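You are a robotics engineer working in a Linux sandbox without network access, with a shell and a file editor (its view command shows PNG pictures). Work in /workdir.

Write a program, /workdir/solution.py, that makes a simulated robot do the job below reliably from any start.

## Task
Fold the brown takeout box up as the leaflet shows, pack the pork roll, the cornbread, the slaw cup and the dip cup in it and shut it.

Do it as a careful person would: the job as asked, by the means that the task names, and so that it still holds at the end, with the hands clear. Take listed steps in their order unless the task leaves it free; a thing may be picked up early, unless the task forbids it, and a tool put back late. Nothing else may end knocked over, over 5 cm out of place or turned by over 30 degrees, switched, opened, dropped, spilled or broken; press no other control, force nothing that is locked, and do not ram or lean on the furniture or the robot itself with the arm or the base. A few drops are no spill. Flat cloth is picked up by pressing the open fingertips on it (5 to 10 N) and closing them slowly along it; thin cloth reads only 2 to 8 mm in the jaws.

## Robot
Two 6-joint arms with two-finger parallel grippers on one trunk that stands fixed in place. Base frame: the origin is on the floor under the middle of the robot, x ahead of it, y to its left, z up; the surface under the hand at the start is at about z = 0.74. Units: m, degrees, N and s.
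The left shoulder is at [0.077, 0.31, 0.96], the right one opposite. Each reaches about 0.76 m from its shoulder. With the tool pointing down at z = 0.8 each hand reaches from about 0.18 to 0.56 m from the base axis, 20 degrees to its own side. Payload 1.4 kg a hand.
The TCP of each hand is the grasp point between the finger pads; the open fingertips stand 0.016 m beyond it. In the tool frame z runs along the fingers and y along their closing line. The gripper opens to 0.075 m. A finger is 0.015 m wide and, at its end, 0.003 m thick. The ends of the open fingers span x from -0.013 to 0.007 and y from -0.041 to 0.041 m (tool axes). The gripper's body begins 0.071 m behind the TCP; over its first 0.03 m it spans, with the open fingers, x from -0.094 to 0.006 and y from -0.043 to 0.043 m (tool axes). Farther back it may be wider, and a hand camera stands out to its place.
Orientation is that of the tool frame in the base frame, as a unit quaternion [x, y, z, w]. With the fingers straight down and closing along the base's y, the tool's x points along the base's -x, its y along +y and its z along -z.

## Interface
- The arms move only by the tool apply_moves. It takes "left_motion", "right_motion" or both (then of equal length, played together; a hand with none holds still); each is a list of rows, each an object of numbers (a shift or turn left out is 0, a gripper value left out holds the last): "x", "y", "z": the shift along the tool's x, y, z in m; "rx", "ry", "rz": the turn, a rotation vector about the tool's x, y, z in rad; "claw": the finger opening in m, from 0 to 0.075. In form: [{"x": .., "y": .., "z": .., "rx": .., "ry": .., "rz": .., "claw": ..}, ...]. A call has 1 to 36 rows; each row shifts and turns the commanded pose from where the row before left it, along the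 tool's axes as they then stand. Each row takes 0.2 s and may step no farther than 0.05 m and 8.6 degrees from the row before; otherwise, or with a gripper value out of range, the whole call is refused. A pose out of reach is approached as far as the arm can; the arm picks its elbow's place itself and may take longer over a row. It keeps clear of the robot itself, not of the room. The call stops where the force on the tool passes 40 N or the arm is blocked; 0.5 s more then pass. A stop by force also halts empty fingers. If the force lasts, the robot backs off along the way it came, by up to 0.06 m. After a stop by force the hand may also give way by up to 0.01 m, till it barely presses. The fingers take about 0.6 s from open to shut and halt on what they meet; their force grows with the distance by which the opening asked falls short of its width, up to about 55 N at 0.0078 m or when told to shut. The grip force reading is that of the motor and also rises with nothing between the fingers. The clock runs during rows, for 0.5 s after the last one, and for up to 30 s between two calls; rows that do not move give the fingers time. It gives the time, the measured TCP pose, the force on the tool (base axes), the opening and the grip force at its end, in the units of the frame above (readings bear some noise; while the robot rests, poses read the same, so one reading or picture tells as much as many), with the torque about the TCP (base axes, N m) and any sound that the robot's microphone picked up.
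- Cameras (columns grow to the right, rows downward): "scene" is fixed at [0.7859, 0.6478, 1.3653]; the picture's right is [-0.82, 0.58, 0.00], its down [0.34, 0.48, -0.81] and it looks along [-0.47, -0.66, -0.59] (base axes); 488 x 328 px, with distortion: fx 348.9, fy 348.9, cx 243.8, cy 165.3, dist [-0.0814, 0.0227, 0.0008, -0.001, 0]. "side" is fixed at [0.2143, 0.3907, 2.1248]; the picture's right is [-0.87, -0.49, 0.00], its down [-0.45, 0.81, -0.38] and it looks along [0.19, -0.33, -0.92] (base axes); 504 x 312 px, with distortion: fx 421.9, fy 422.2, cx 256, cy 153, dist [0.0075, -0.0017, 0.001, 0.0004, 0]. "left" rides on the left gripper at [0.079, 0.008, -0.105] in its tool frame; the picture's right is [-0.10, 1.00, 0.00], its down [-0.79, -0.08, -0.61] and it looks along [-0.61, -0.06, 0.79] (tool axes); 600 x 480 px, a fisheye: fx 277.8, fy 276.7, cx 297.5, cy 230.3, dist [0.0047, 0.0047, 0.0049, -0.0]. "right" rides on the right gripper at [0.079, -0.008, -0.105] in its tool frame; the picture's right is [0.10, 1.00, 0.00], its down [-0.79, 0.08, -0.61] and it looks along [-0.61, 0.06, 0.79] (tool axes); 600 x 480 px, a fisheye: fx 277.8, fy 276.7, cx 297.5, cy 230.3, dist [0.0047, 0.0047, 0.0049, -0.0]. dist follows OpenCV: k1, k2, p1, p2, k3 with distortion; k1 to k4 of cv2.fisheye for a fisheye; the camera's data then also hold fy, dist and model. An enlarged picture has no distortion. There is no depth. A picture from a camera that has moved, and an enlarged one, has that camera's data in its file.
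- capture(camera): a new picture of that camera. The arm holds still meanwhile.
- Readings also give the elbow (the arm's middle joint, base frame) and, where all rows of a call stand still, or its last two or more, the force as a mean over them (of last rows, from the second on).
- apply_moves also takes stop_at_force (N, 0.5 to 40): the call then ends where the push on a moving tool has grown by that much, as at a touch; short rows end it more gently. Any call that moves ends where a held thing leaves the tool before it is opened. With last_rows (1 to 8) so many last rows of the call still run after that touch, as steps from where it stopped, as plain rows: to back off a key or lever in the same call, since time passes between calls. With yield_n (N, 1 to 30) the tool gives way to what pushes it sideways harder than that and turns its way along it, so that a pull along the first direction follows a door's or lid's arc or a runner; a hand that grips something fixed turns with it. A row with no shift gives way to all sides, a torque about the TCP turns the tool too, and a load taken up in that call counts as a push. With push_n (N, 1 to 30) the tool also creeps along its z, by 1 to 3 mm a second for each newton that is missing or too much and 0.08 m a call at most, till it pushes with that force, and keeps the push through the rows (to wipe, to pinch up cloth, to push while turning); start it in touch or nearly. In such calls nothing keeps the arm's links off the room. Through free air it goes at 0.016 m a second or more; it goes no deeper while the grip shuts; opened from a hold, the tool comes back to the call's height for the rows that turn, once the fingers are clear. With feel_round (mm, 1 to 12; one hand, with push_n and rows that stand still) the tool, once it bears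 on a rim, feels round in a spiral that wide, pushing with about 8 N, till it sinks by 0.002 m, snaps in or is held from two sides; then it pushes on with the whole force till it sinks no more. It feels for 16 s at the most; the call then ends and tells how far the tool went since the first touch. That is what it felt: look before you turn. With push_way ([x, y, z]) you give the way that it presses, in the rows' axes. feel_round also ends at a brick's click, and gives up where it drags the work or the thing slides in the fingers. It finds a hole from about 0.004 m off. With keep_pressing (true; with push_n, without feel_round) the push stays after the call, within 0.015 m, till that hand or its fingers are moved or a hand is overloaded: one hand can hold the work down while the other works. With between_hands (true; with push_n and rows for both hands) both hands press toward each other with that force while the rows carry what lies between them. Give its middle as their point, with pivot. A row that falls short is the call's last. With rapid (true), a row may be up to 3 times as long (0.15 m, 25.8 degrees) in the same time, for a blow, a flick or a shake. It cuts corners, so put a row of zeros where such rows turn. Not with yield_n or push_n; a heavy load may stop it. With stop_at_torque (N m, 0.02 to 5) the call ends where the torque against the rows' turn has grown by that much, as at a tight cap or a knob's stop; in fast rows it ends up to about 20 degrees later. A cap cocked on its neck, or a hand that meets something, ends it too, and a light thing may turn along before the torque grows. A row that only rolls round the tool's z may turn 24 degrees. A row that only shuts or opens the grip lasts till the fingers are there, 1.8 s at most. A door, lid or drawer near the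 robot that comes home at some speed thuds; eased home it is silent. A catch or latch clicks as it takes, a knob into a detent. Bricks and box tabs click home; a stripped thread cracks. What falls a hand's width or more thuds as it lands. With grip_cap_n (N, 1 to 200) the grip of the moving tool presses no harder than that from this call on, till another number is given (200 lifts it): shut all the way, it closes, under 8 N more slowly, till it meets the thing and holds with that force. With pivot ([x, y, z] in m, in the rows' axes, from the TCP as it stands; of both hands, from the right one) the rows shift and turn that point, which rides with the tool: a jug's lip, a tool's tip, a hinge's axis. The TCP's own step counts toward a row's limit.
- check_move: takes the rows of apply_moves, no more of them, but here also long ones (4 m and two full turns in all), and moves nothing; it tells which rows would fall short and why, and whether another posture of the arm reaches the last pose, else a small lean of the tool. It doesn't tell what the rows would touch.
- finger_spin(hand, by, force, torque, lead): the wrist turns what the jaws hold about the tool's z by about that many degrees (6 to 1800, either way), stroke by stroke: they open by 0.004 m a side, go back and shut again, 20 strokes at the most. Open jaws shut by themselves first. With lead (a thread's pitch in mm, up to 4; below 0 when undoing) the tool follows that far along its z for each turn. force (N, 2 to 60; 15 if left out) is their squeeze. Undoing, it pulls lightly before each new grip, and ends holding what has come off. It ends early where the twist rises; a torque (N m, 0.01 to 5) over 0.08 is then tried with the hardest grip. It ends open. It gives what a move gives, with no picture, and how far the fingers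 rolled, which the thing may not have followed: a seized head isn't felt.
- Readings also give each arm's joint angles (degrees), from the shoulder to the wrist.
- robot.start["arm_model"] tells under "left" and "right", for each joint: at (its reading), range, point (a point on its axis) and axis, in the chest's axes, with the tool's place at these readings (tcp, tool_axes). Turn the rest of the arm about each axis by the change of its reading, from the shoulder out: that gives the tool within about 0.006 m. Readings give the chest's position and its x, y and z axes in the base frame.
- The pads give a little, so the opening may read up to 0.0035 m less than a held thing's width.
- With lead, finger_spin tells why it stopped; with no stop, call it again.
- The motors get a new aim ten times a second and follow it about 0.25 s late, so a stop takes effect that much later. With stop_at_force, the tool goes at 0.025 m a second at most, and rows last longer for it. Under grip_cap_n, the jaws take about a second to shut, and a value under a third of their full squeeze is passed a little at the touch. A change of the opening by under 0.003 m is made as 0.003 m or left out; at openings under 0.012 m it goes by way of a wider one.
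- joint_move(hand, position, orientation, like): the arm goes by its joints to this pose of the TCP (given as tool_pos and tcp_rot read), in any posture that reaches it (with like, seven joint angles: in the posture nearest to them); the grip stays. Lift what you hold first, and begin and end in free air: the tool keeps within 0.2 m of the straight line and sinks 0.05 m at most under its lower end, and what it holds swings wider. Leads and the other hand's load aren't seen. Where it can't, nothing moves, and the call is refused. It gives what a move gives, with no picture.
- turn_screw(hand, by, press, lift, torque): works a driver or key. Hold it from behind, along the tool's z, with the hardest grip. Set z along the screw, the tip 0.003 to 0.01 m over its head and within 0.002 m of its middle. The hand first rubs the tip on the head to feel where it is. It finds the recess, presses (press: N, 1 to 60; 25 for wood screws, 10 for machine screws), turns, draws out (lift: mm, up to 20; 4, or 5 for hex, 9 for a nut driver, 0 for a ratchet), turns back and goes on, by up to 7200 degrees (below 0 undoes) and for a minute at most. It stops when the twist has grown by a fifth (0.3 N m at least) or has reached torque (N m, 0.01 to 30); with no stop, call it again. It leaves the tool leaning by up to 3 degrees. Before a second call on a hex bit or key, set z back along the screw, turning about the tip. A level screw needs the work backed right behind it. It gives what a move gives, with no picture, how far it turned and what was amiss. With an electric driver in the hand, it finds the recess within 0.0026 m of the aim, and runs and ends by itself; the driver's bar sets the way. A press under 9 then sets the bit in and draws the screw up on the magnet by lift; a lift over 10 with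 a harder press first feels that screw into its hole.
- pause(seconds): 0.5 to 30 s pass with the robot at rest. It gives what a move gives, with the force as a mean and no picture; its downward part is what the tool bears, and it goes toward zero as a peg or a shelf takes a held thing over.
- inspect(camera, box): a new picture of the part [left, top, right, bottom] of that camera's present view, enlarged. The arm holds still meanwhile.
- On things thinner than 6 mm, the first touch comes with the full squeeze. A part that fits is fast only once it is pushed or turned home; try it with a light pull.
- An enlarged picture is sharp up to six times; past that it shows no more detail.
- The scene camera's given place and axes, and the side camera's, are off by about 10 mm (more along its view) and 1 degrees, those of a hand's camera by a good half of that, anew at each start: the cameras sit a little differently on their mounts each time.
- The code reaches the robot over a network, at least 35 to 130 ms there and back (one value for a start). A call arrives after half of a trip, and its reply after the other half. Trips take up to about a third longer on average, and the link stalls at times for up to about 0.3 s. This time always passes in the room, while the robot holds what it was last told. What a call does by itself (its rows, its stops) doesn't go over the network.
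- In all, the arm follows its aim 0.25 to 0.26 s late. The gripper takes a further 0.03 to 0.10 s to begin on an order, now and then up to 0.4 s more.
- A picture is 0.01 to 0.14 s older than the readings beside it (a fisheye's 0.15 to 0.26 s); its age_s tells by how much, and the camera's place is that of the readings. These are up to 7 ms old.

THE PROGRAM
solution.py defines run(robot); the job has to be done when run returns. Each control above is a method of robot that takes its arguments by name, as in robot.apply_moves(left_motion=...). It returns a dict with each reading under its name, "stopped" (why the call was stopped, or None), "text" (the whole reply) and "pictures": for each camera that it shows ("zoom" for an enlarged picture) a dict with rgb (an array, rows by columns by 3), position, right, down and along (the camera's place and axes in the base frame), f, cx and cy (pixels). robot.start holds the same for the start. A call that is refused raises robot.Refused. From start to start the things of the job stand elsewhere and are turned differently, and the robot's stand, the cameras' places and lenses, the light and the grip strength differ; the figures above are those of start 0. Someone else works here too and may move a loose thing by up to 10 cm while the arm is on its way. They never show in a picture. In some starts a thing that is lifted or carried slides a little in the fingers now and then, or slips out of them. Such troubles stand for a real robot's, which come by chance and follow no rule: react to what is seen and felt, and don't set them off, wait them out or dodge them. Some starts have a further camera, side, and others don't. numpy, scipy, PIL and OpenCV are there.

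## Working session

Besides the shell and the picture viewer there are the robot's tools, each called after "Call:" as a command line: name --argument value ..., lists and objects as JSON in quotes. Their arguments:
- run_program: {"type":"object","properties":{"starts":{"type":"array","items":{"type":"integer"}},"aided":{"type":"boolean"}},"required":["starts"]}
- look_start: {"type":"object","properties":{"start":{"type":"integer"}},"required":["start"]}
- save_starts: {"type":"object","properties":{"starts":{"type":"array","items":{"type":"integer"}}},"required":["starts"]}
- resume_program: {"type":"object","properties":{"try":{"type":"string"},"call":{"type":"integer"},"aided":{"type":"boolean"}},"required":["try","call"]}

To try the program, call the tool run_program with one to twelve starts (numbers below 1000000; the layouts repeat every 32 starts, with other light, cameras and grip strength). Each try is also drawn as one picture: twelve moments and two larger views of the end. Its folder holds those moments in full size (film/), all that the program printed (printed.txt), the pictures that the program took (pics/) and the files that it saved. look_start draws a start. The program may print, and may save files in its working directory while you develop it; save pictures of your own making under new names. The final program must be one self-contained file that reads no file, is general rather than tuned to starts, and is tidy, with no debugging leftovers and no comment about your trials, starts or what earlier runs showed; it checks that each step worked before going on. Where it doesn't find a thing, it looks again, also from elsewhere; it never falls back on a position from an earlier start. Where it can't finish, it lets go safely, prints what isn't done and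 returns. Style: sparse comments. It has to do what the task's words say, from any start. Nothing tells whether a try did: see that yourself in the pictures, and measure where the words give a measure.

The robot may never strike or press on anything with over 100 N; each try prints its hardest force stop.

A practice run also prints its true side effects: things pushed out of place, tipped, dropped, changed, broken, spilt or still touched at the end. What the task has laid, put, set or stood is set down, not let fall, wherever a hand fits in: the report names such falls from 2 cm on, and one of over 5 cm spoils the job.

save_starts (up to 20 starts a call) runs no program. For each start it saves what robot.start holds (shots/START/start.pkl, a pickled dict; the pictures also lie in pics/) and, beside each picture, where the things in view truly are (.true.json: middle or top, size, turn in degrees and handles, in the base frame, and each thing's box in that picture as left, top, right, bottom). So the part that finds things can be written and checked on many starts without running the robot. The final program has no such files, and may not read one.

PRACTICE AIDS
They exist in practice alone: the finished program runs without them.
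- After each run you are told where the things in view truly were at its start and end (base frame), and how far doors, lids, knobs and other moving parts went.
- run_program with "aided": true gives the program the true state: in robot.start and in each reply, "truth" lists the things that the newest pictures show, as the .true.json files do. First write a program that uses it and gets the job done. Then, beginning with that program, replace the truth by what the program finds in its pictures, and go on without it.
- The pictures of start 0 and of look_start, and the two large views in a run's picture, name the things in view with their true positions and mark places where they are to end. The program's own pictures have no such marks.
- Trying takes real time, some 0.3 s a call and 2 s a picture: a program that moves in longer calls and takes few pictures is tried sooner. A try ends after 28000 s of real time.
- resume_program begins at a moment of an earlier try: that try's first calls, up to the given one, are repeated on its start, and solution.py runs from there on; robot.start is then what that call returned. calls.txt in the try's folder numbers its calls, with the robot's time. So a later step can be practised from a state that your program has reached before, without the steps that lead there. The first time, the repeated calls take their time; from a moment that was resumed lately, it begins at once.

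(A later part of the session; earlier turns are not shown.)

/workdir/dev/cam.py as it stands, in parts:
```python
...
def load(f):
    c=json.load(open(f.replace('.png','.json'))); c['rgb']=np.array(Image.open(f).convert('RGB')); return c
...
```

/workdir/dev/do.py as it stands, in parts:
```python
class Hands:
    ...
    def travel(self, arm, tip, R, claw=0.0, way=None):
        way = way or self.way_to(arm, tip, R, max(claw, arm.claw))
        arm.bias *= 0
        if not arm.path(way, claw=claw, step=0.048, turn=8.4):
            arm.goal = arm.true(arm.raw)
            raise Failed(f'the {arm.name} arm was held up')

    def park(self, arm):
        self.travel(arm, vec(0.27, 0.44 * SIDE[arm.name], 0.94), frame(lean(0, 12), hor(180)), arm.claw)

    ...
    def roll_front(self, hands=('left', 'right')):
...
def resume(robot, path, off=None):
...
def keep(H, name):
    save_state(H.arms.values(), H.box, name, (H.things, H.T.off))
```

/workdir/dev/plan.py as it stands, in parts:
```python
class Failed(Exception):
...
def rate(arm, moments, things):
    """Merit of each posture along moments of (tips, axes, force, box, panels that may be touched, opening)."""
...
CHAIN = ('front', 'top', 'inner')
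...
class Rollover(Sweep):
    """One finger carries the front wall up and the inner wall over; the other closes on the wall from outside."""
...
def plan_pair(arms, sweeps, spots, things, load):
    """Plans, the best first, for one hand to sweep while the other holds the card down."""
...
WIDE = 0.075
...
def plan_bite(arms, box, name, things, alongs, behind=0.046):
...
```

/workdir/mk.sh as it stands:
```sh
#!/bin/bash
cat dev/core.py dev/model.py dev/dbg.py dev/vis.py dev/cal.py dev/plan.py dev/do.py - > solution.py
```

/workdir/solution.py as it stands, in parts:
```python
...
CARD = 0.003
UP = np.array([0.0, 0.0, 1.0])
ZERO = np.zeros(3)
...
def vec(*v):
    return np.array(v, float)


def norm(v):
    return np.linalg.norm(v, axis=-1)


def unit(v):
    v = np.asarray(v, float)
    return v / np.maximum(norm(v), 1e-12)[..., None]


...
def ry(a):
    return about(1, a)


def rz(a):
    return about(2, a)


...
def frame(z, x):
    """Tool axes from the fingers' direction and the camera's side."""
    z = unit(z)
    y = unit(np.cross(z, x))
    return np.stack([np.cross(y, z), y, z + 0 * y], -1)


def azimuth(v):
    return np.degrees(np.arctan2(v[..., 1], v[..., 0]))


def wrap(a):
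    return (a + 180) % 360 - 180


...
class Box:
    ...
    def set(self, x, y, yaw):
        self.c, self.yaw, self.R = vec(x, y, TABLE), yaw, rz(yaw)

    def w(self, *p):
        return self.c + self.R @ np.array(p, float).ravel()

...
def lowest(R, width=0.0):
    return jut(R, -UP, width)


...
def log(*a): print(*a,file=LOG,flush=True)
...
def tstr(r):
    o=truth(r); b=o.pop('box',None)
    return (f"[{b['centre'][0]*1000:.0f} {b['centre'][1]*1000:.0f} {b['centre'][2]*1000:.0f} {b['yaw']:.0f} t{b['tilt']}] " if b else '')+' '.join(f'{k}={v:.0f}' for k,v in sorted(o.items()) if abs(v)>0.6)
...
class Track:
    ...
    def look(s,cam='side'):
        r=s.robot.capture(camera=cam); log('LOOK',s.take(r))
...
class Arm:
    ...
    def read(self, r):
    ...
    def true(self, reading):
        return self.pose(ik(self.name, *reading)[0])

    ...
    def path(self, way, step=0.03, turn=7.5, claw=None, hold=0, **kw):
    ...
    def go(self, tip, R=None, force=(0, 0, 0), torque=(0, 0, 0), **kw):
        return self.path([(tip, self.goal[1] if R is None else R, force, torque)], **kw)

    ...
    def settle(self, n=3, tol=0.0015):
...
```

```bash
cd /workdir && cat dev/plan.py
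```

```text
class Failed(Exception):
    pass


def postures(name, tip, tilts=(0, 10, 20, 30, 40, 50), step=20):
    """Tool axes all round, as seen from the shoulder."""
    az = azimuth(tip - shoulder(name))
    grid = np.array([(a, t, r) for t in tilts for a in np.arange(-180, 180, 360 / max(1, round(t * 0.6))) for r in range(-180, 180, step)], float)
    return rz(az + grid[:, 0]) @ ry(-grid[:, 1]) @ rz(grid[:, 2] - grid[:, 0]) @ np.diag([-1.0, 1, -1])


def room(arm, q, box, things, touched=(), width=0.0):
    """Least distance from the arm to the table, the trunk, the things and the card that it isn't to touch."""
    C, r = arm.body(q, width)
    fingers, rest = (C[..., :FINGERS, :], r[:FINGERS]), (C[..., FINGERS:, :], r[FINGERS:])
    return np.min([slab_gap(*fingers, box.slabs(touched) + things), slab_gap(*rest, box.slabs() + things + TRUNK),
                   (C[..., 32:, 2] - r[32:]).min(-1) - TABLE - CARD], 0)


def guarded(arm, q, width=0.0):
    """Room to the trunk as the robot's own guard reckons it from the asked angles."""
    return slab_gap(*coarse(*body(arm.name, q, width)), TRUNK) - 0.006


def cloud(arm, q, asked, width=0.0):
    """All the room that the arm takes at these joint angles, as one set of balls."""
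    parts = [coarse(*arm.body(np.reshape(q, (-1, 6)), width)), coarse(*body(arm.name, np.reshape(asked, (-1, 6)), width))]
    centres = np.concatenate([part[0] for part in parts])
    return centres.reshape(-1, 3), np.tile(parts[0][1], len(centres))


def merit(lee, gap):
    return np.minimum(np.minimum(lee / 14, gap / 0.012), 1)


def rate(arm, moments, things):
    """Merit of each posture along moments of (tips, axes, force, box, panels that may be touched, opening)."""
    lee, angles = 99, []
    for tips, Rs, force, *_ in moments:
        q, left = arm.solve(tips, Rs)
        angles.append((q, loaded(arm.name, q, force)))
        lee = np.minimum(lee, np.minimum(left, slack(angles[-1][1]) + 3))
    gap = np.where(lee > 5, 1.0, -1.0)
    for (q, asked), (*_, box, touched, width) in zip(angles, moments):
        ok = gap > 0.002
        if ok.any():
            gap[ok] = np.min([gap[ok], room(arm, q[ok], box, things, touched, width), guarded(arm, asked[ok], width)], 0)
    return merit(lee, gap)


def route(arm, q0, q1, box, things, other, width):
    """Joint angles along a free way from q0 to q1."""
    def margin(q):
        return np.min([room(arm, q, box, things, (), width) / 0.025, guarded(arm, q, width) / 0.015, slack(q) / 5,
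                       ball_gap(*coarse(*body(arm.name, q, width)), *other) / 0.04, (arm.pose(q)[0][..., 2] - TABLE) / 0.03], 0)

    def along(corners, n):
        f = (np.arange(1, n + 1) / n)[:, None]
        legs = corners[..., :-1, None, :] * (1 - f) + corners[..., 1:, None, :] * f
        return legs.reshape(*corners.shape[:-2], -1, 6)

    def cost(corners):
        return np.abs(np.diff(corners, axis=-2) * [1.6, 1.6, 1.2, 1, 1, 1]).max(-1).sum(-1)

    need = min(1.0, 0.85 * margin(np.array([q0, q1])).min())
    rng = np.random.default_rng(0)
    best = -np.inf, None
    for spread in (0, 8, 16, 30):
        n = 120 if spread else 1
        shift = rng.normal(size=(n, 1, 6)) * [0.7, 0.7, 0.7, 1.5, 1.5, 2] + [0, -0.8, 0, 0.8, 0, 0]
        vias = q0 + (q1 - q0) * np.sort(rng.uniform(size=(n, 2, 1)), 1) + spread * (shift + 0.4 * rng.normal(size=(n, 2, 6)))
        ways = np.concatenate([np.tile(q0, (n, 1, 1)), vias, np.tile(q1, (n, 1, 1))], 1)
        ways = ways[np.argsort(cost(ways))]
        rough = margin(along(ways, 3)).min(-1)
        for i in np.argsort(-np.minimum(rough, need), kind='stable')[:8]:
            m = margin(along(ways[i], 14)).min()
            if m > best[0]:
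                best = m, ways[i]
            if m >= need:
                return along(ways[i], 14)
    if best[0] < min(0.4, need - 0.2):
        raise Failed(f'no free way for the {arm.name} arm')
    return along(best[1], 14)


def thin(arm, way):
    """Poses along the way, one row apart."""
    tips, Rs = fk(arm.name, way)
    turn = np.degrees(np.arccos(np.clip((np.einsum('nij,nij->n', Rs[1:], Rs[:-1]) - 1) / 2, -1, 1)))
    done = np.r_[0, np.cumsum(np.maximum(norm(np.diff(tips, axis=0)) / 0.04, turn / 7.5) + 1e-9)]
    marks = np.linspace(0, done[-1], int(done[-1]) + 2)[1:]
    return list(zip(*arm.pose(np.stack([np.interp(marks, done, j) for j in way.T], 1))))


def finger_edges():
    depth = np.arange(0, 60, 2.0)
    half = np.interp(depth, (0, 28, 68), (2, 6.5, 23.5))
    return np.array([(x, s * h, -d) for d, h in zip(depth, half) for x in (6, -7 - 0.93 * d) for s in (1, -1)]) / 1000


EDGES = finger_edges()


def standoff(slab, P, away, Rs):
    """How far from P the shut fingers must stand to just touch the slab."""
    middle, R, half = slab
    Q = np.moveaxis((P[..., None, :] - middle + EDGES @ np.swapaxes(Rs, -1, -2)) @ R, -1, 0)
    v = away @ R + 1e-9
    ends = [(-q / k - abs(h / k), -q / k + abs(h / k)) for q, k, h in zip(Q, v, half)]
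    enter, leave = np.max([e[0] for e in ends], 0), np.min([e[1] for e in ends], 0)
    return np.where(leave > enter, leave, -0.03).max(-1)


class Touch:
    """One moment of a push on a panel's outer face, with a thrust toward its hinge."""

    def __init__(self, box, name, radius, along, force, thrust=0.0, width=0.0):
        self.box, self.name, self.radius, self.width, self.thrust = box, name, radius, width, thrust
        O, M = box.hinge(name)
        self.P = O + M @ vec(radius, along, 0)
        self.away = unit(vec(*-M[:2, 2], max(-M[2, 2], 0)))
        self.force = M @ vec(-thrust, 0, force)

    def level(self, Rs):
        return self.P + UP * np.maximum(0, TABLE + 0.0015 + lowest(Rs) - self.P[2])[..., None]

    def tips(self, Rs):
        P = self.level(Rs)
        return P + self.away * standoff(self.box.slab(self.name), P, self.away, Rs)[..., None]

    def flaw(self, Rs, tips):
        """Loss of merit where the fingers bear too near the hinge or far above their tips."""
        further, P = self.box.bent({self.name: self.box.angles[self.name] + 12}), self.level(Rs)
        d = (tips - P) @ self.away
        lever = (d - standoff(further.slab(self.name), P, self.away, Rs)) / np.radians(12)
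        return 6 * np.abs(d) + (0 if self.thrust else np.maximum(0, 1 - lever / self.radius / 0.7))


class Sweep:
    """Shut fingers carry a panel through its touches."""

    def __init__(self, touches, touched=()):
        self.touches, self.touched = touches, touched or (touches[0].name,)

    def postures(self, hand, middle):
        return postures(hand, middle, (0, 10, 20, 30, 40))

    def options(self, arm, things, count=12):
        """The best unlike postures: merit, axes, the pose to come from and the balls that the arm sweeps."""
        first, middle = self.touches[0], self.touches[len(self.touches) // 2].P
        Rs = self.postures(arm.name, middle)
        Rs = Rs[arm.solve(middle, Rs)[1] > 3]
        if not len(Rs):
            return []
        tips = [t.tips(Rs) for t in self.touches]
        entry = tips[0] + first.away * 0.012 - Rs[..., 2] * 0.045
        moments = [(entry, Rs, ZERO, first.box, (), 0), (tips[0] + first.away * 0.012, Rs, ZERO, first.box, self.touched, 0)]
        moments += [(tip, Rs, t.force, t.box, self.touched, t.width) for tip, t in zip(tips, self.touches)]
        score = rate(arm, moments, things) - np.max([t.flaw(Rs, tip) for tip, t in zip(tips[1:], self.touches[1:])], 0) - 0.1 * (1 + Rs[:, 2, 2])
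        out = []
        for i in np.argsort(-score):
            if score[i] < 0.2 or len(out) == count:
                break
            if all(np.trace(Rs[i].T @ o[1]) < 2.8 for o in out):
                picks = [moments[k] for k in (0, 2, len(moments) // 2, -3, -1)]
                qs = [arm.joints(m[0][i], Rs[i]) for m in picks]
                out.append((score[i], Rs[i], entry[i], cloud(arm, qs[1::2], [loaded(arm.name, q, m[2]) for q, m in zip(qs, picks)])))
        return out


CHAIN = ('front', 'top', 'inner')


class Straddle(Touch):
    """A touch by the inner one of the open fingers, with the other outside the front wall."""

    def tips(self, Rs):
        outward = Rs[..., 1] * np.sign(Rs[..., 1] @ -self.box.R[:, 1])[..., None]
        if sum(self.box.angles[n] for n in CHAIN) < 170:
            return super().tips(Rs) + outward * self.width / 2
        return self.P + self.away * CARD / 2 + UP * lowest(Rs)[..., None] + outward * self.width / 2

    def flaw(self, Rs, tips):
        return 0 * tips[:, 0]


class Rollover(Sweep):
    """One finger carries the front wall up and the inner wall over; the other closes on the wall from outside."""

    def __init__(self, box, along):
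        now = [box.angles[n] for n in CHAIN]
        steps = ((now, 0.008, 0, 0.3, 2.5), ((6, 15, 5), 0.02, 0, 0.7, 2.5), ((14, 24, 10), 0.03, 0, 1, 2), ((26, 33, 16), 0.035, 0, 1.5, 1),
                 ((42, 40, 22), 0.037, 0, 1.5, 0.5), ((58, 46, 26), 0.039, 0.03, 1.5, 0.5), ((74, 50, 30), 0.039, 0.06, 2, 0.8),
                 ((84, 56, 38), 0.039, 0.06, 2.5, 1), ((88, 64, 48), 0.039, 0.06, 3, 1), ((89, 72, 60), 0.039, 0.046, 3, 0),
                 ((90, 80, 72), 0.039, 0.032, 3, -1), ((90, 86, 82), 0.039, 0.019, 1, -2))
        touches = [Straddle(box.bent(dict(zip(CHAIN, np.maximum(state, now)))), 'inner', radius, along, force, thrust, width)
                   for state, radius, width, force, thrust in steps]
        super().__init__(touches, CHAIN + ('near front ear', 'far front ear'))

    def postures(self, hand, middle):
        yaw, roll, pitch = (a.ravel() for a in np.meshgrid((-8, 0, 8, 172, 180, 188), (-8, 0, 8), np.arange(-40, 41, 8.0)))
        return self.touches[0].box.R @ rx(roll) @ ry(pitch) @ rz(yaw) @ frame(-UP, vec(1, 0, 0))


def pin_options(arm, spots, boxes, things, load, pull):
    """Poses in which shut fingers can hold the card down: merit, tips, axes and balls."""
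    Rs = [postures(arm.name, spot, step=30) for spot in spots]
    tips = np.concatenate([spot + UP * lowest(R)[:, None] for spot, R in zip(spots, Rs)])
    Rs = np.concatenate(Rs)
    force = pull - UP * load
    score = rate(arm, [(tips - Rs[..., 2] * 0.04, Rs, ZERO, boxes[0], (), 0)] + [(tips, Rs, force, b, (), 0) for b in boxes], things)
    tips, Rs, score = tips[score > 0.3], Rs[score > 0.3], score[score > 0.3]
    q = arm.joints(tips, Rs)
    asked = loaded(arm.name, q, force)
    lag = norm(fk(arm.name, asked)[0] - fk(arm.name, q)[0])
    score = score - 2 * lag - 20 * np.maximum(0, lag - 0.08)
    keep = np.argsort(-score)[:900]
    centres, radii = coarse(*body(arm.name, np.stack([q, asked], 1)[keep]))
    return score[keep], tips[keep], Rs[keep], centres, radii


def plan_pair(arms, sweeps, spots, things, load):
    """Plans, the best first, for one hand to sweep while the other holds the card down."""
    plans = []
    touches = sweeps[0].touches
    boxes = [touches[k].box for k in (0, len(touches) // 2, -1)]
    pull = -max((t.force * [1, 1, 0] for t in touches), key=norm)
    for arm in arms:
        if plans and max(p[0] for p in plans) > 0.7:
            break
        options = [(*o, sweep) for sweep in sweeps for o in sweep.options(arm, things)]
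        if not options:
            continue
        held, tips, Rs, centres, radii = pin_options(arm.other, spots, boxes, things, load, pull)
        for score, R, entry, balls, sweep in sorted(options, key=lambda o: -o[0])[:16 if len(held) else 0]:
            twist = np.max([np.abs(np.cross(t.P - tips, t.force)[:, 2]) for t in sweep.touches], 0)
            total = np.minimum(held, score) + 0.2 * (held + score - 2) - 0.6 * twist
            top = np.argsort(-total)
            for part in (top[:150], top[150:]):
                if len(part):
                    apart = ball_gap(centres[part], radii, *balls).min(-1)
                    both = total[part] + np.minimum(0, apart / 0.045 - 1) * 1.2
                    i = part[np.argmax(both)]
                    plans.append((both.max(), arm, sweep, R, entry, tips[i], Rs[i], apart[np.argmax(both)], score, held[i]))
                    if apart[np.argmax(both)] > 0.04:
                        break
    return sorted(plans, key=lambda p: -p[0])


WIDE = 0.075


class Bite:
    """One finger stands inside the crease while the other takes the panel from outside and rolls it up about the first."""

    def __init__(self, box, name, along, pitch, flip, top, behind=0.046):
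        O, self.M = box.bent({name: 0}).hinge(name)
        self.box, self.name, self.top, self.length = box, name, top, span(name)
        self.behind = min(behind, WIDE - 0.007 - self.length * cosd(box.angles[name]))
        self.foot = O + self.M @ vec(-self.behind, 0, CARD / 2) + np.multiply.outer(along, self.M[:, 1])
        self.stance = rx(pitch) @ frame(-UP, np.multiply.outer(flip, vec(0, 1, 0)))
        self.corner = np.where(pitch * flip < 0, 0.005, -0.006) * np.minimum(1, np.abs(pitch) / 5)

    def point(self, roll, width, lift=0.0, down=0.0, inward=0.0, share=0.0, twist=0.0):
        R = self.M @ ry(-roll) @ self.stance
        across = self.M @ ry(-roll) @ vec(width / 2 + 0.001, 0, 0)
        corner = R[..., 0] * self.corner[..., None]
        force = self.M @ vec(-inward, 0, -down)
        torque = np.cross(corner + across * (2 * share - 1), force) - self.M[:, 1] * twist
        return self.foot + UP * lift + across - corner, R, force, torque

    def slip(self, arm, roll):
        """How far the inner finger stands from its place."""
        return (arm.pos - self.point(roll, arm.width)[0]) * [1, 1, 0]

    def width(self, roll, angle):
        return self.behind * cosd(roll) + self.length * max(0, cosd(angle - roll)) + CARD / 2

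    def carried(self, roll, start, angle):
        """The panel's angle at this roll if its edge stays where the finger took it."""
        height = self.length * sind(angle - start) + self.behind * (sind(roll) - sind(start))
        return roll + np.degrees(np.arcsin(min(height / self.length, 0.75)))

    def shown(self, roll, width):
        return roll + np.degrees(np.arccos(np.clip((width - self.behind * cosd(roll)) / self.length, 0, 1)))

    def moments(self):
        box, name, angle = self.box, self.name, self.box.angles[self.name]
        poses = [(-2, WIDE, 0.02 + self.length * sind(angle), 0), (-2, WIDE, 0, 12), (0, self.width(0, 90), 0, 12),
                 (self.top / 2, 0.06, 0, 12), (self.top, WIDE, 0, 10), (self.top, self.width(self.top, 130), 0, 12)]
        return [(*self.point(*pose)[:3], box, [name] + [n for n in PANELS if PANELS[n][0] == name], pose[1]) for pose in poses]


def plan_bite(arms, box, name, things, alongs, behind=0.046):
    along, pitch, flip = (a.ravel() for a in np.meshgrid(alongs, np.arange(-40, 41, 8.0), (1, -1)))
    best = -np.inf, None, None
    for arm in arms:
        for top in (40, 34, 28):
            score = rate(arm, Bite(box, name, along, pitch, flip, top, behind).moments(), things) - np.abs(pitch) / 150 - np.abs(along - np.mean(alongs)) + top / 50 - 0.8
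            i = np.argmax(score)
            if score[i] > best[0]:
                best = score[i], arm, Bite(box, name, along[i], pitch[i], flip[i], top, behind), vec(along[i] * 1000, pitch[i], flip[i], top)
    return best
```

```bash
cd /workdir && cat dev/do.py; cat t.py; tail -30 solution.py
```

```text
class Hands:
    def __init__(self, robot, arms, box, things):
        self.robot, self.arms, self.box, self.things = robot, arms, box, things

    def balls(self, arm):
        return cloud(arm, arm.joints(*arm.goal), ik(arm.name, *arm.cmd)[0], arm.claw)

    def way_to(self, arm, tip, R, width=0.0, other=None):
        q0, q1 = arm.joints(*arm.goal), arm.joints(tip, R)
        return thin(arm, np.r_[[q0], route(arm, q0, q1, self.box, self.things, other or self.balls(arm.other), width)])

    def travel(self, arm, tip, R, claw=0.0, way=None):
        way = way or self.way_to(arm, tip, R, max(claw, arm.claw))
        arm.bias *= 0
        if not arm.path(way, claw=claw, step=0.048, turn=8.4):
            arm.goal = arm.true(arm.raw)
            raise Failed(f'the {arm.name} arm was held up')

    def park(self, arm):
        self.travel(arm, vec(0.27, 0.44 * SIDE[arm.name], 0.94), frame(lean(0, 12), hor(180)), arm.claw)

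    def pin(self, arm, tip, R, load, way=None):
        self.travel(arm, tip - R[:, 2] * 0.04, R, way=way)
        arm.go(tip + UP * 0.006)
        arm.settle(2)
        arm.load = load
        arm.path([(tip - UP * 0.002, R, ZERO, ZERO, None, 2), (tip, R, -UP * 4), (tip, R, -UP * load)], step=0.02)
        self.anchor, self.counter = arm.pos, np.zeros(3)

    def unpin(self, arm):
        tip, R = arm.goal
        tip = tip + (arm.pos - self.anchor) * [1, 1, 0]
        arm.path([(tip, R, -UP * 3), (tip + UP * 0.008, R), (tip - R[:, 2] * 0.04, R)], step=0.02)

    def braced(self, arm, holder, way, **kw):
        """Moves one hand while the other meets its push; returns how far the held card has slid."""
        self.counter -= (holder.pos - self.anchor) * [60, 60, 0]
        hold = [(*holder.goal, self.counter - (point[2] if len(point) > 2 else ZERO) * [1, 1, 0] - UP * holder.load) for point in way]
        together(arm, way, holder, hold, step=0.02, **kw)
        if arm.short:
            raise Failed(f'the {arm.name} arm was held up')
        return (holder.pos - self.anchor) * [1, 1, 0]

    def say(self, arm, t, tip, slid):
        log('  ', t.name, ' '.join('%.0f' % t.box.angles[n] for n in (CHAIN if t.name == 'inner' else [t.name])), 'err', (arm.pos - tip - slid) @ t.box.R * 1000, 'push', arm.push @ t.box.R, 'pin', (slid @ t.box.R * 1000)[:2], tstr(arm.last))

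    def stroke(self, arm, holder, R, touches, again=2):
        first = touches[0]
        tips = [t.tips(R) for t in touches]
        arm.go(tips[0] + first.away * 0.012)
        arm.settle(2)
        slid, drift, found = ZERO, ZERO, ZERO
        if first.thrust:
            slid = self.braced(arm, holder, [(tips[0] - first.away * 0.004, R, ZERO, ZERO, None, 3), (tips[0], R, -first.away * first.thrust, ZERO, None, 3)])
            self.say(arm, first, tips[0], slid)
            found = first.away * np.clip((arm.pos - slid - tips[0]) @ first.away, -0.008, 0.008)
        for tip, t in list(zip(tips, touches))[1:] + [(tips[-1], touches[-1])] * again:
            slid = self.braced(arm, holder, [(tip + slid + found + drift, R, t.force, ZERO, t.width, 2)], grip_cap_n=30)
            self.say(arm, t, tip, slid)
            error = tip + slid + found - arm.pos
            drift = np.clip(drift + 0.7 * error, -0.025, 0.025)
            if t is touches[-1] and abs(error @ t.away) < 0.002:
                break
        return [tip + slid + found for tip in tips]

    def pair(self, sweeps, spots, load, hands):
        t0 = time.time()
        for total, arm, sweep, R, entry, spot, grip, *info in plan_pair([self.arms[h] for h in hands], sweeps, spots, self.things, load)[:6]:
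            holder = arm.other
            q = holder.joints(spot, grip)
            try:
                ways = self.way_to(holder, spot - grip[:, 2] * 0.04, grip), self.way_to(arm, entry, R, other=cloud(holder, q, [q, loaded(holder.name, q, -UP * load)]))
                break
            except Failed as e:
                log(e)
        else:
            raise Failed('no way to reach it with both hands')
        B = self.box
        log('plan %.2f' % total, arm.name, sweep.touches[0].name, np.round(np.array(info) * [1000, 100, 100]), 'z', R[:, 2] @ B.R, 'x', R[:, 0] @ B.R, 'pin', B.b(spot)[:2] * 1000, grip[:, 2] @ B.R, 't %.0f' % (time.time() - t0))
        assert total > 0.1
        self.pin(holder, spot, grip, load, ways[0])
        self.travel(arm, entry, R, way=ways[1])
        return arm, holder, sweep, R

    def fold(self, sweeps, spots, load=10, hold=0, hands=('right', 'left')):
        arm, holder, sweep, R = self.pair(sweeps, spots, load, hands)
        touches = sweep.touches
        tips = self.stroke(arm, holder, R, touches)
        if hold:
            self.robot.pause(seconds=hold)
        name = touches[0].name
        rest = 0.5 * touches[-1].box.angles[name]
        way = [(tip, R) for tip, t in zip(tips, touches) if t.box.angles[name] > rest - 18][-2::-1]
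        self.braced(arm, holder, way + [(way[-1][0] - R[:, 2] * 0.05, R)])
        self.T.take(arm.last)
        self.box.angles[name] = rest + 8
        self.park(arm)
        self.unpin(holder)
        self.park(holder)
        self.T.look()

    def roll_front(self, hands=('left', 'right')):
        box = self.box
        spots = [box.w(x, y, CARD) for x in (-0.05, 0, 0.05) for y in (0.02, 0.06, 0.12)]
        arm, holder, sweep, R = self.pair([Rollover(box, along) for along in (-0.02, 0, 0.02)], spots, 10, hands)
        tips = self.stroke(arm, holder, R, sweep.touches, again=0)
        self.robot.capture(camera=arm.name); self.robot.capture(camera=holder.name)
        clamp = Straddle(box.bent(dict.fromkeys(CHAIN, 90)), 'inner', 0.039, (sweep.touches[0].P - box.c) @ box.hinge('inner')[1][:, 1], 0, 0, 0.009)
        tip = clamp.tips(R) + tips[-1] - sweep.touches[-1].tips(R)
        self.braced(arm, holder, [(tip, R, -UP * 2, ZERO, 0.0, 5)], grip_cap_n=30)
        log('clamp', arm.width, tstr(arm.last))
        self.robot.capture(camera=arm.name); self.robot.capture(camera=holder.name)
        return arm, holder, tip, R

    def land(self, arm, bite, roll, share):
        self.travel(arm, *bite.point(roll, WIDE, 0.02 + bite.length * sind(bite.box.angles[bite.name]))[:2], claw=WIDE)
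        arm.go(*bite.point(roll, WIDE, 0.007)[:2])
        arm.settle()
        arm.path([bite.point(roll, WIDE, -0.001)[:2] + (ZERO, ZERO, None, 2), bite.point(roll, WIDE, 0, 9, 0, share) + (None, 2)])
        st('press', bite, arm)

    def let_go(self, arm, bite, roll):
        bite.foot = bite.foot + 0.7 * bite.slip(arm, roll)
        arm.path([bite.point(roll, arm.width, 0, 8), bite.point(roll, WIDE, 0, 5) + (WIDE, 3), bite.point(roll * 0.7, WIDE, 0.008)[:2], bite.point(0, WIDE, 0.07)[:2]], grip_cap_n=200)

    def nip(self, arm, bite, level):
        """Takes the panel between its edge and the crease and rolls it up; tells how that went."""
        angle, top = bite.box.angles[bite.name], bite.top
        roll, share = (level, 0.4) if angle < 7 else (min(2, level + angle / 8), 0)
        self.land(arm, bite, roll, share)
        width = bite.length * cosd(angle) + 0.005
        bite.foot = bite.foot + bite.M[:, 0] * (bite.behind - 0.005)
        arm.path([bite.point(roll, width, 0, 9, 0, share) + (width, 3)], hold=1, grip_cap_n=200)
        grip = arm.last[arm.name + '_finger_force']
        st('close %.0f' % grip, bite, arm)
        if grip < 2.5:
            result = 'low' if bite.slip(arm, roll) @ bite.M[:, 0] > 0.002 else 'high'
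            self.let_go(arm, bite, roll)
            return result
        bite.foot = bite.foot + 0.7 * bite.slip(arm, roll)
        way = [bite.point(roll, width, 0, 22, 1, share) + (None, 2), bite.point(roll + 0.5, width, 0, 22, 1) + (width - 0.0035, 2)]
        way += [bite.point(r, width - 0.002, 0, 22 - r / 6, 1 - r / 20, 0, 0.2) for r in np.linspace(4, top, 7)]
        arm.path(way, hold=2)
        grip = arm.last[arm.name + '_finger_force']
        st('top %.0f' % grip, bite, arm)
        self.let_go(arm, bite, top)
        return 'lifted' if grip > 1.5 else 'slipped'

    def lift(self, name, alongs, goal=13, hands=('right', 'left'), watch=None):
        level = -2.0
        for attempt in range(6):
            angle = sum(self.box.angles[n] for n in watch or [name])
            if angle >= goal:
                break
            score, arm, bite, info = plan_bite([self.arms[h] for h in hands], self.box, name, self.things, alongs, 0.011)
            log('NIP', name, '%.0f' % angle, arm.name, '%.2f' % score, info, 'level %.1f' % level)
            assert score > 0.2
            hands = (arm.name,)
            result = self.nip(arm, bite, level)
            level += {'high': -0.9, 'low': 0.9, 'slipped': -0.4}.get(result, 0)
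            log(result, self.T.take(arm.last))
            self.T.look(arm.name)
        self.park(arm)


def wall_sweep(box, name, along, top=136):
    start, length = box.angles[name], span(name)
    angles = np.linspace(start, top, max(4, int((top - start) / 14)))
    return Sweep([Touch(box.bent({name: a}), name, length - np.interp(a, (15, 25, 45, 100, 125), (0.05, 0.032, 0.019, 0.015, 0.011)), along,
                        np.interp(a - start, (0, 15, 100), (0.5, 1.2, 2.5)), np.interp(a, (30, 65), (3, 0))) for a in angles])


def ear_sweep(box, name, top=150):
    side = np.sign(box.hinge(name)[1][2, 1])
    wall = PANELS[name][0]
    angles = np.linspace(box.angles[name], top, 8)
    rise = np.interp(angles, (angles[0], angles[1], 80, 130), (0, 8, 6, -2))
    return Sweep([Touch(box.bent({name: a, wall: min(88, box.angles[wall] + up)}), name, 0.042, -side * 0.004, np.interp(a, (0, 30, 150), (0, 0.5, 0.8)))
                  for a, up in zip(angles, rise)])


def foods(r):
    return [(np.array(t['centre']), rz(t['yaw']), np.array(t['size']) / 2) for t in r['truth'] if t['name'] in ('pork roll', 'cornbread', 'slaw cup', 'dip cup')]


def resume(robot, path, off=None):
    L, R, B = load_state(robot, path)
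    if off is None:
        things, off = load_state.extra
    else:
        things, off = foods(robot.start), [B.c[0] - off[0], B.c[1] - off[1], B.yaw - off[2]]
    H = Hands(robot, {'left': L, 'right': R}, B, things)
    H.T = Track(robot, B, off)
    return H, L, R, B


def keep(H, name):
    save_state(H.arms.values(), H.box, name, (H.things, H.T.off))
from solution import *
class Rb:
    start=pickle.load(open('shots/17/start.pkl','rb'))
rb=Rb(); rb.start['truth']=[]
H,L,R,B=resume(rb,'/workdir/runs/056_start17/s4.pkl')
print(H.things)
for a in (L,R): print(plan_bite([a],B,'inner',H.things,(-.02,0,.02),0.011))
B.angles['top']=8
spots = [B.w(x, y, CARD) for x in (-0.05, 0, 0.05) for y in (0.02, 0.06, 0.12)]
for a in (L,R):
  for p in plan_pair([a],[Rollover(B, along) for along in (-0.02, 0, 0.02)],spots,H.things,10)[:2]: print(a.name,p[0],p[3][:,2]@B.R,p[-3:])
                  for a, up in zip(angles, rise)])


def foods(r):
    return [(np.array(t['centre']), rz(t['yaw']), np.array(t['size']) / 2) for t in r['truth'] if t['name'] in ('pork roll', 'cornbread', 'slaw cup', 'dip cup')]


def resume(robot, path, off=None):
    L, R, B = load_state(robot, path)
    if off is None:
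        things, off = load_state.extra
    else:
        things, off = foods(robot.start), [B.c[0] - off[0], B.c[1] - off[1], B.yaw - off[2]]
    H = Hands(robot, {'left': L, 'right': R}, B, things)
    H.T = Track(robot, B, off)
    return H, L, R, B


def keep(H, name):
    save_state(H.arms.values(), H.box, name, (H.things, H.T.off))
def run(robot):
    H,L,R,B=resume(robot,'/workdir/runs/056_start17/s4.pkl')
    try:
        H.lift('inner',(-0.02,0,0.02),goal=6,watch=CHAIN)
        keep(H,'s5')
        arm,holder,tip,Rr=H.roll_front()
        keep(H,'s6')
    except (Failed,AssertionError) as e:
        log('FAIL',e)
    robot.capture(camera='scene')
```

```bash
cd /workdir && ls runs/056_start17 runs/056_start17/pics | head -60; ls pics | head -30; ls *.png; time python3 t.py
```

```text
runs/056_start17:
calls.txt
film
film.png
log.txt
pics
printed.txt
s4.pkl
solution.py

runs/056_start17/pics:
263_scene.json
263_scene.png
280_side.json
280_side.png
299_side.json
299_side.png
300_scene.json
300_scene.png
blank.png
m.png
m2.png
[(array([0.5, 0. , 0.8]), array([[ 1.,  0.,  0.],
       [-0.,  1.,  0.],
       [ 0.,  0.,  1.]]), array([0.1, 0. , 0. ])), (array([0.3, 0.1, 0.8]), array([[ 0.6, -0.8,  0. ],
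       [ 0.8,  0.6,  0. ],
       [ 0. ,  0. ,  1. ]]), array([0., 0., 0.])), (array([0.6, 0.2, 0.8]), array([[-1. ,  0.1,  0. ],
       [-0.1, -1. ,  0. ],
       [ 0. ,  0. ,  1. ]]), array([0., 0., 0.])), (array([0.5, 0.2, 0.8]), array([[ 1. , -0.3,  0. ],
       [ 0.3,  1. ,  0. ],
       [ 0. ,  0. ,  1. ]]), array([0., 0., 0.]))]
(np.float64(-0.5312219982097546), <solution.Arm object at 0x7fa1af892e40>, <solution.Bite object at 0x7fa1c986c4d0>, array([-20., -40.,   1.,  28.]))
(np.float64(-0.04141384579241281), <solution.Arm object at 0x7fa1c9869090>, <solution.Bite object at 0x7fa1af9389e0>, array([ 20., -24.,   1.,  40.]))
left 0.9189483644119677 [-0.5 -0.  -0.8] (np.float32(0.08231118), np.float64(0.9848048096156425), np.float64(0.9605279512590355))
left 0.535324450619458 [-0.6 -0.1 -0.8] (np.float32(0.055215728), np.float64(0.6193490503063759), np.float64(0.9605279512590355))
right -1.3673153008717478 [-0.  -0.1 -1. ] (np.float32(0.0139240585), np.float64(0.3182773945585698), np.float64(-0.13025810923220252))
right -1.692432442713105 [-0.  -0.1 -1. ] (np.float32(0.005111724), np.float64(0.2586555203155488), np.float64(-0.1698839629066594))
real	0m2.373s
user	0m2.884s
sys	0m0.316s
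```

View /workdir/m.png

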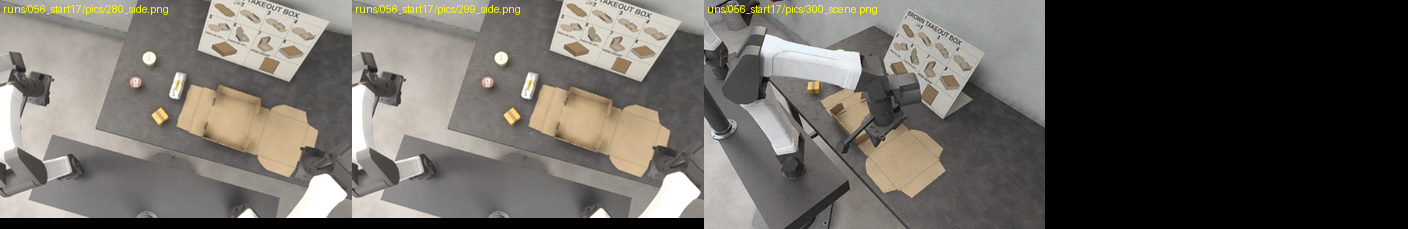

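```bash
cd /workdir && cat >> dev/plan.py <<'E'


def between(box, goal, share):
    return Box(*(box.c + (goal.c - box.c) * share)[:2], box.yaw + wrap(goal.yaw - box.yaw) * share, box.angles)


def plan_drag(arms, box, goal, spots, things, load):
    """The hand, spot and axes (both in the box's frame) with which the open fingers can drag the card to the goal."""
    yaw, pitch = (a.ravel() for a in np.meshgrid(np.arange(0, 360, 15.0), np.arange(-40, 41, 10.0)))
    stances = rz(yaw) @ ry(pitch) @ frame(-UP, vec(1, 0, 0))
    best = -np.inf, None, None, None
    for arm in arms:
        for spot in spots:
            force = unit(goal.w(spot) - box.w(spot)) * load * 0.55 - UP * load
            moments = []
            for share, lift, f in ((0, 0.05, ZERO), (0, 0, force), (0.5, 0, force), (1, 0, force), (1, 0.05, ZERO)):
                b = between(box, goal, share)
                moments.append((b.w(spot) + UP * (lift + lowest(b.R @ stances))[:, None], b.R @ stances, f, b, (), WIDE))
            score = rate(arm, moments, things) - np.abs(pitch) / 200 - norm(spot[:2] - vec(0, 0.05))
            i = np.argmax(score)
            if score[i] > best[0]:
                best = score[i], arm, spot, stances[i]
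    return best
E
python3 - <<'E'
s=open('/workdir/dev/do.py').read()
s=s.replace('''    def land(self, arm, bite, roll, share):''','''    def drag(self, goal, spots, load=10):
        box = self.box
        score, arm, spot, stance = plan_drag(self.arms.values(), box, goal, spots, self.things, load)
        log('DRAG', arm.name, '%.2f' % score, spot * 1000, stance[:, 2], stance[:, 0])
        if score < 0:
            raise Failed('no way to slide the box')
        R = box.R @ stance
        tip = box.w(spot) + UP * lowest(R)
        self.travel(arm, tip + UP * 0.05, R, WIDE)
        arm.go(tip + UP * 0.006)
        arm.settle(2)
        arm.path([(tip - UP * 0.002, R, ZERO, ZERO, None, 2), (tip, R, -UP * load, ZERO, None, 2)])
        p, Q = arm.true(arm.raw)
        held = box.b(p), box.R.T @ Q

        def carried():
            p, Q = arm.true(arm.raw)
            yaw = azimuth((Q @ held[1].T)[:, 0])
            return Box(*(p - rz(yaw) @ held[0])[:2], yaw, box.angles)

        extra = np.zeros(3)
        for _ in range(5):
            now = carried()
            shift, turn = goal.w(spot) - now.w(spot), wrap(goal.yaw - now.yaw)
            log('   left', shift * 1000, '%.1f' % turn, 'push', arm.push, tstr(arm.last))
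            if norm(shift) < 0.004 and abs(turn) < 1.5:
                break
            force = (unit(shift) * 0.5 * min(1, norm(shift) / 0.01) - UP) * load + extra
            torque = UP * np.clip(turn / 20, -0.2, 0.2)
            steps = [between(now, goal, share) for share in np.linspace(0, 1, 2 + int(norm(shift) / 0.03 + abs(turn) / 8))]
            arm.path([(b.w(spot) + UP * lowest(R), b.R @ stance, force, torque) for b in steps], step=0.02, turn=5)
            extra = np.clip(extra + (goal.w(spot) - carried().w(spot)) * 100, -3, 3)
        now = carried()
        box.set(*now.c[:2], now.yaw)
        tip, R = box.w(spot) + UP * lowest(R), box.R @ stance
        arm.path([(tip, R, -UP * load, ZERO, None, 2), (tip, R, -UP * 2), (tip + UP * 0.01, R), (tip + UP * 0.05, R)], step=0.02)
        log('   box', box.c[:2] * 1000, '%.1f' % box.yaw, 'off', self.T.off * [1000, 1000, 1], tstr(arm.last))
        return arm

    def land(self, arm, bite, roll, share):''')
open('/workdir/dev/do.py','w').write(s)
E
./mk.sh <<'E'
def run(robot):
    H,L,R,B=resume(robot,'/workdir/runs/056_start17/s4.pkl')
    try:
        goal=Box(B.c[0]-0.01,B.c[1]-0.0,B.yaw,B.angles); goal.c=goal.w(0,0.05,0); goal.set(*goal.c[:2],180)
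        arm=H.drag(goal,[vec(x,y,CARD) for x in (0,) for y in (0,0.05,0.12,0.2)])
        H.park(arm); H.T.look()
        keep(H,'s45')
        H.lift('inner',(-0.02,0,0.02),goal=6,watch=CHAIN)
        keep(H,'s5')
        arm,holder,tip,Rr=H.roll_front()
        keep(H,'s6')
    except (Failed,AssertionError) as e:
        log('FAIL',e)
    robot.capture(camera='scene')
E
cat > t.py <<'E'
from solution import *
class Rb:
    start=pickle.load(open('shots/17/start.pkl','rb'))
rb=Rb(); rb.start['truth']=[]
H,L,R,B=resume(rb,'/workdir/runs/056_start17/s4.pkl')
np.set_printoptions(precision=2)
print(B.c,B.yaw)
goal=Box(B.c[0]-0.01,B.c[1]-0.0,B.yaw,B.angles); goal.c=goal.w(0,0.05,0); goal.set(*goal.c[:2],180)
print(goal.c)
print(plan_drag([L,R],B,goal,[vec(x,y,CARD) for x in (0,) for y in (0,0.05,0.12,0.2)],H.things,10))
B.set(*goal.c[:2],goal.yaw)
for a in (L,R): print(plan_bite([a],B,'inner',H.things,(-.02,0,.02),0.011))
B.angles['top']=8
spots = [B.w(x, y, CARD) for x in (-0.05, 0, 0.05) for y in (0.02, 0.06, 0.12)]
for a in (L,R):
  for p in plan_pair([a],[Rollover(B, along) for along in (-0.02, 0, 0.02)],spots,H.things,10)[:2]: print(a.name,p[0],p[3][:,2]@B.R,p[-3:])
E
python3 t.py
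```

```text
[ 0.42 -0.21  0.74] 176.59261477454055
[ 0.4  -0.26  0.74]
(np.float64(1.0), <solution.Arm object at 0x7fb5e6f6d090>, array([0.  , 0.05, 0.  ]), array([[ 0.5 ,  0.87,  0.  ],
       [ 0.87, -0.5 ,  0.  ],
       [ 0.  ,  0.  , -1.  ]]))
(np.float64(-83.33333333333333), <solution.Arm object at 0x7fb5ccf9ae40>, <solution.Bite object at 0x7fb5cd03a490>, array([ 0.,  0.,  1., 40.]))
(np.float64(0.5999999999999999), <solution.Arm object at 0x7fb5e6f6d090>, <solution.Bite object at 0x7fb5e6f47450>, array([  0., -24.,   1.,  28.]))
left 0.9496651146962831 [-0.53  0.12 -0.84] (np.float32(0.045013174), np.float64(0.9839794950380789), np.float64(0.9607243464072228))
left 0.9205880502707433 [-0.41  0.13 -0.9 ] (np.float32(0.04727658), np.float64(0.9904654896047372), np.float64(0.9609509094764993))
right -1.7504178618708197 [ 0.  0. -1.] (np.float32(0.01587487), np.float64(1.0), np.float64(-0.5554051314831419))
right -2.061006406839295 [ 0.  0. -1.] (np.float32(0.0030785687), np.float64(1.0), np.float64(-0.5554051314831419))
```

Call:
resume_program --try "056_start17" --call 256 --aided true

```text
start 17: the program ran to its end; ended at 572 s after 53 calls; force stops 0; side effects: takeout is still touched; takeout front is still touched; takeout inner is still touched; picture: runs/057_start17/film.png
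truly, at the start (base frame, m): brown takeout box middle [0.412, -0.213, 0.741], turned 175.0 degrees; pork roll middle [0.495, 0.037, 0.759], turned -2.0 degrees; brown takeout box inside top [0.412, -0.215, 0.743], turned 175.0 degrees; cornbread middle [0.349, 0.072, 0.757], turned 54.0 degrees; slaw cup middle [0.577, 0.185, 0.76], turned -172.0 degrees; dip cup middle [0.459, 0.211, 0.756], turned 15.0 degrees; brown takeout box right side middle [0.285, -0.203, 0.741], turned to 0.0 degrees (shut 90.0, open 0.0); brown takeout box right front ear middle [0.294, -0.086, 0.741], turned to -0.0 degrees (shut 90.0, open 0.0); brown takeout box front wall middle [0.422, -0.095, 0.741], turned to -0.0 degrees (shut 90.0, open 0.0); brown takeout box wall top middle [0.424, -0.066, 0.741], turned to -0.0 degrees (shut 90.0, open 0.0); brown takeout box right back ear middle [0.275, -0.32, 0.741], turned to 0.0 degrees (shut 90.0, open 0.0); brown takeout box inner wall middle [0.426, -0.036, 0.741], turned to -0.0 degrees (shut 90.0, open 0.0); brown takeout box back wall middle [0.403, -0.331, 0.741], turned to -0.0 degrees (shut 90.0, open 0.0); brown takeout box left side middle [0.54, -0.223, 0.741], turned to 0.0 degrees (shut 90.0, open 0.0); brown takeout box left front ear middle [0.549, -0.106, 0.741], turned to -0.0 degrees (shut 90.0, open 0.0); brown takeout box right lid wing middle [0.276, -0.438, 0.741], turned to 0.0 degrees (shut 90.0, open 0.0)
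truly, at the end (base frame, m): brown takeout box middle [0.403, -0.257, 0.741], turned 177.0 degrees; pork roll middle [0.495, 0.037, 0.759], turned -2.0 degrees; brown takeout box inside top [0.403, -0.259, 0.743], turned 177.0 degrees; cornbread middle [0.349, 0.072, 0.757], turned 54.0 degrees; slaw cup middle [0.577, 0.185, 0.76], turned -172.0 degrees; dip cup middle [0.459, 0.211, 0.756], turned 15.0 degrees; brown takeout box wall top middle [0.407, -0.169, 0.797], turned to 32.5 degrees (shut 90.0, open 0.0); brown takeout box inner wall middle [0.405, -0.195, 0.793], turned to 72.6 degrees (shut 90.0, open 0.0); brown takeout box front wall middle [0.407, -0.166, 0.768], turned to 91.2 degrees (shut 90.0, open 0.0); brown takeout box right front ear middle [0.331, -0.176, 0.77], turned to 110.1 degrees (shut 90.0, open 0.0); brown takeout box left front ear middle [0.482, -0.183, 0.77], turned to 110.9 degrees (shut 90.0, open 0.0); brown takeout box back wall middle [0.397, -0.375, 0.741], turned to 0.1 degrees (shut 90.0, open 0.0); brown takeout box right back ear middle [0.325, -0.345, 0.77], turned to 84.6 degrees (shut 90.0, open 0.0); brown takeout box left back ear middle [0.473, -0.352, 0.77], turned to 82.8 degrees (shut 90.0, open 0.0); brown takeout box right side middle [0.3, -0.252, 0.768], turned to 86.4 degrees (shut 90.0, open 0.0); brown takeout box left side middle [0.506, -0.262, 0.768], turned to 86.7 degrees (shut 90.0, open 0.0)
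truly, parts that move: brown takeout box right side turns from 90 (shut) to 0 (open) degrees: 0 at the start, 0 to 92 on the way, 86.4 at the end; brown takeout box right front ear turns from 90 (shut) to 0 (open) degrees: -0 at the start, -0 to 114.5 on the way, 110.1 at the end; brown takeout box front wall turns from 90 (shut) to 0 (open) degrees: -0 at the start, -0.2 to 91.6 on the way, 91.2 at the end; brown takeout box wall top turns from 90 (shut) to 0 (open) degrees: -0 at the start, -0.2 to 60.2 on the way, 32.5 at the end; brown takeout box right back ear turns from 90 (shut) to 0 (open) degrees: 0 at the start, 0 to 85.2 on the way, 84.6 at the end; brown takeout box inner wall turns from 90 (shut) to 0 (open) degrees: -0 at the start, -0 to 72.6 on the way, 72.6 at the end; brown takeout box back wall turns from 90 (shut) to 0 (open) degrees: -0 at the start, -0 to 0.1 on the way, 0.1 at the end; brown takeout box left side turns from 90 (shut) to 0 (open) degrees: 0 at the start, 0 to 92 on the way, 86.7 at the end
```

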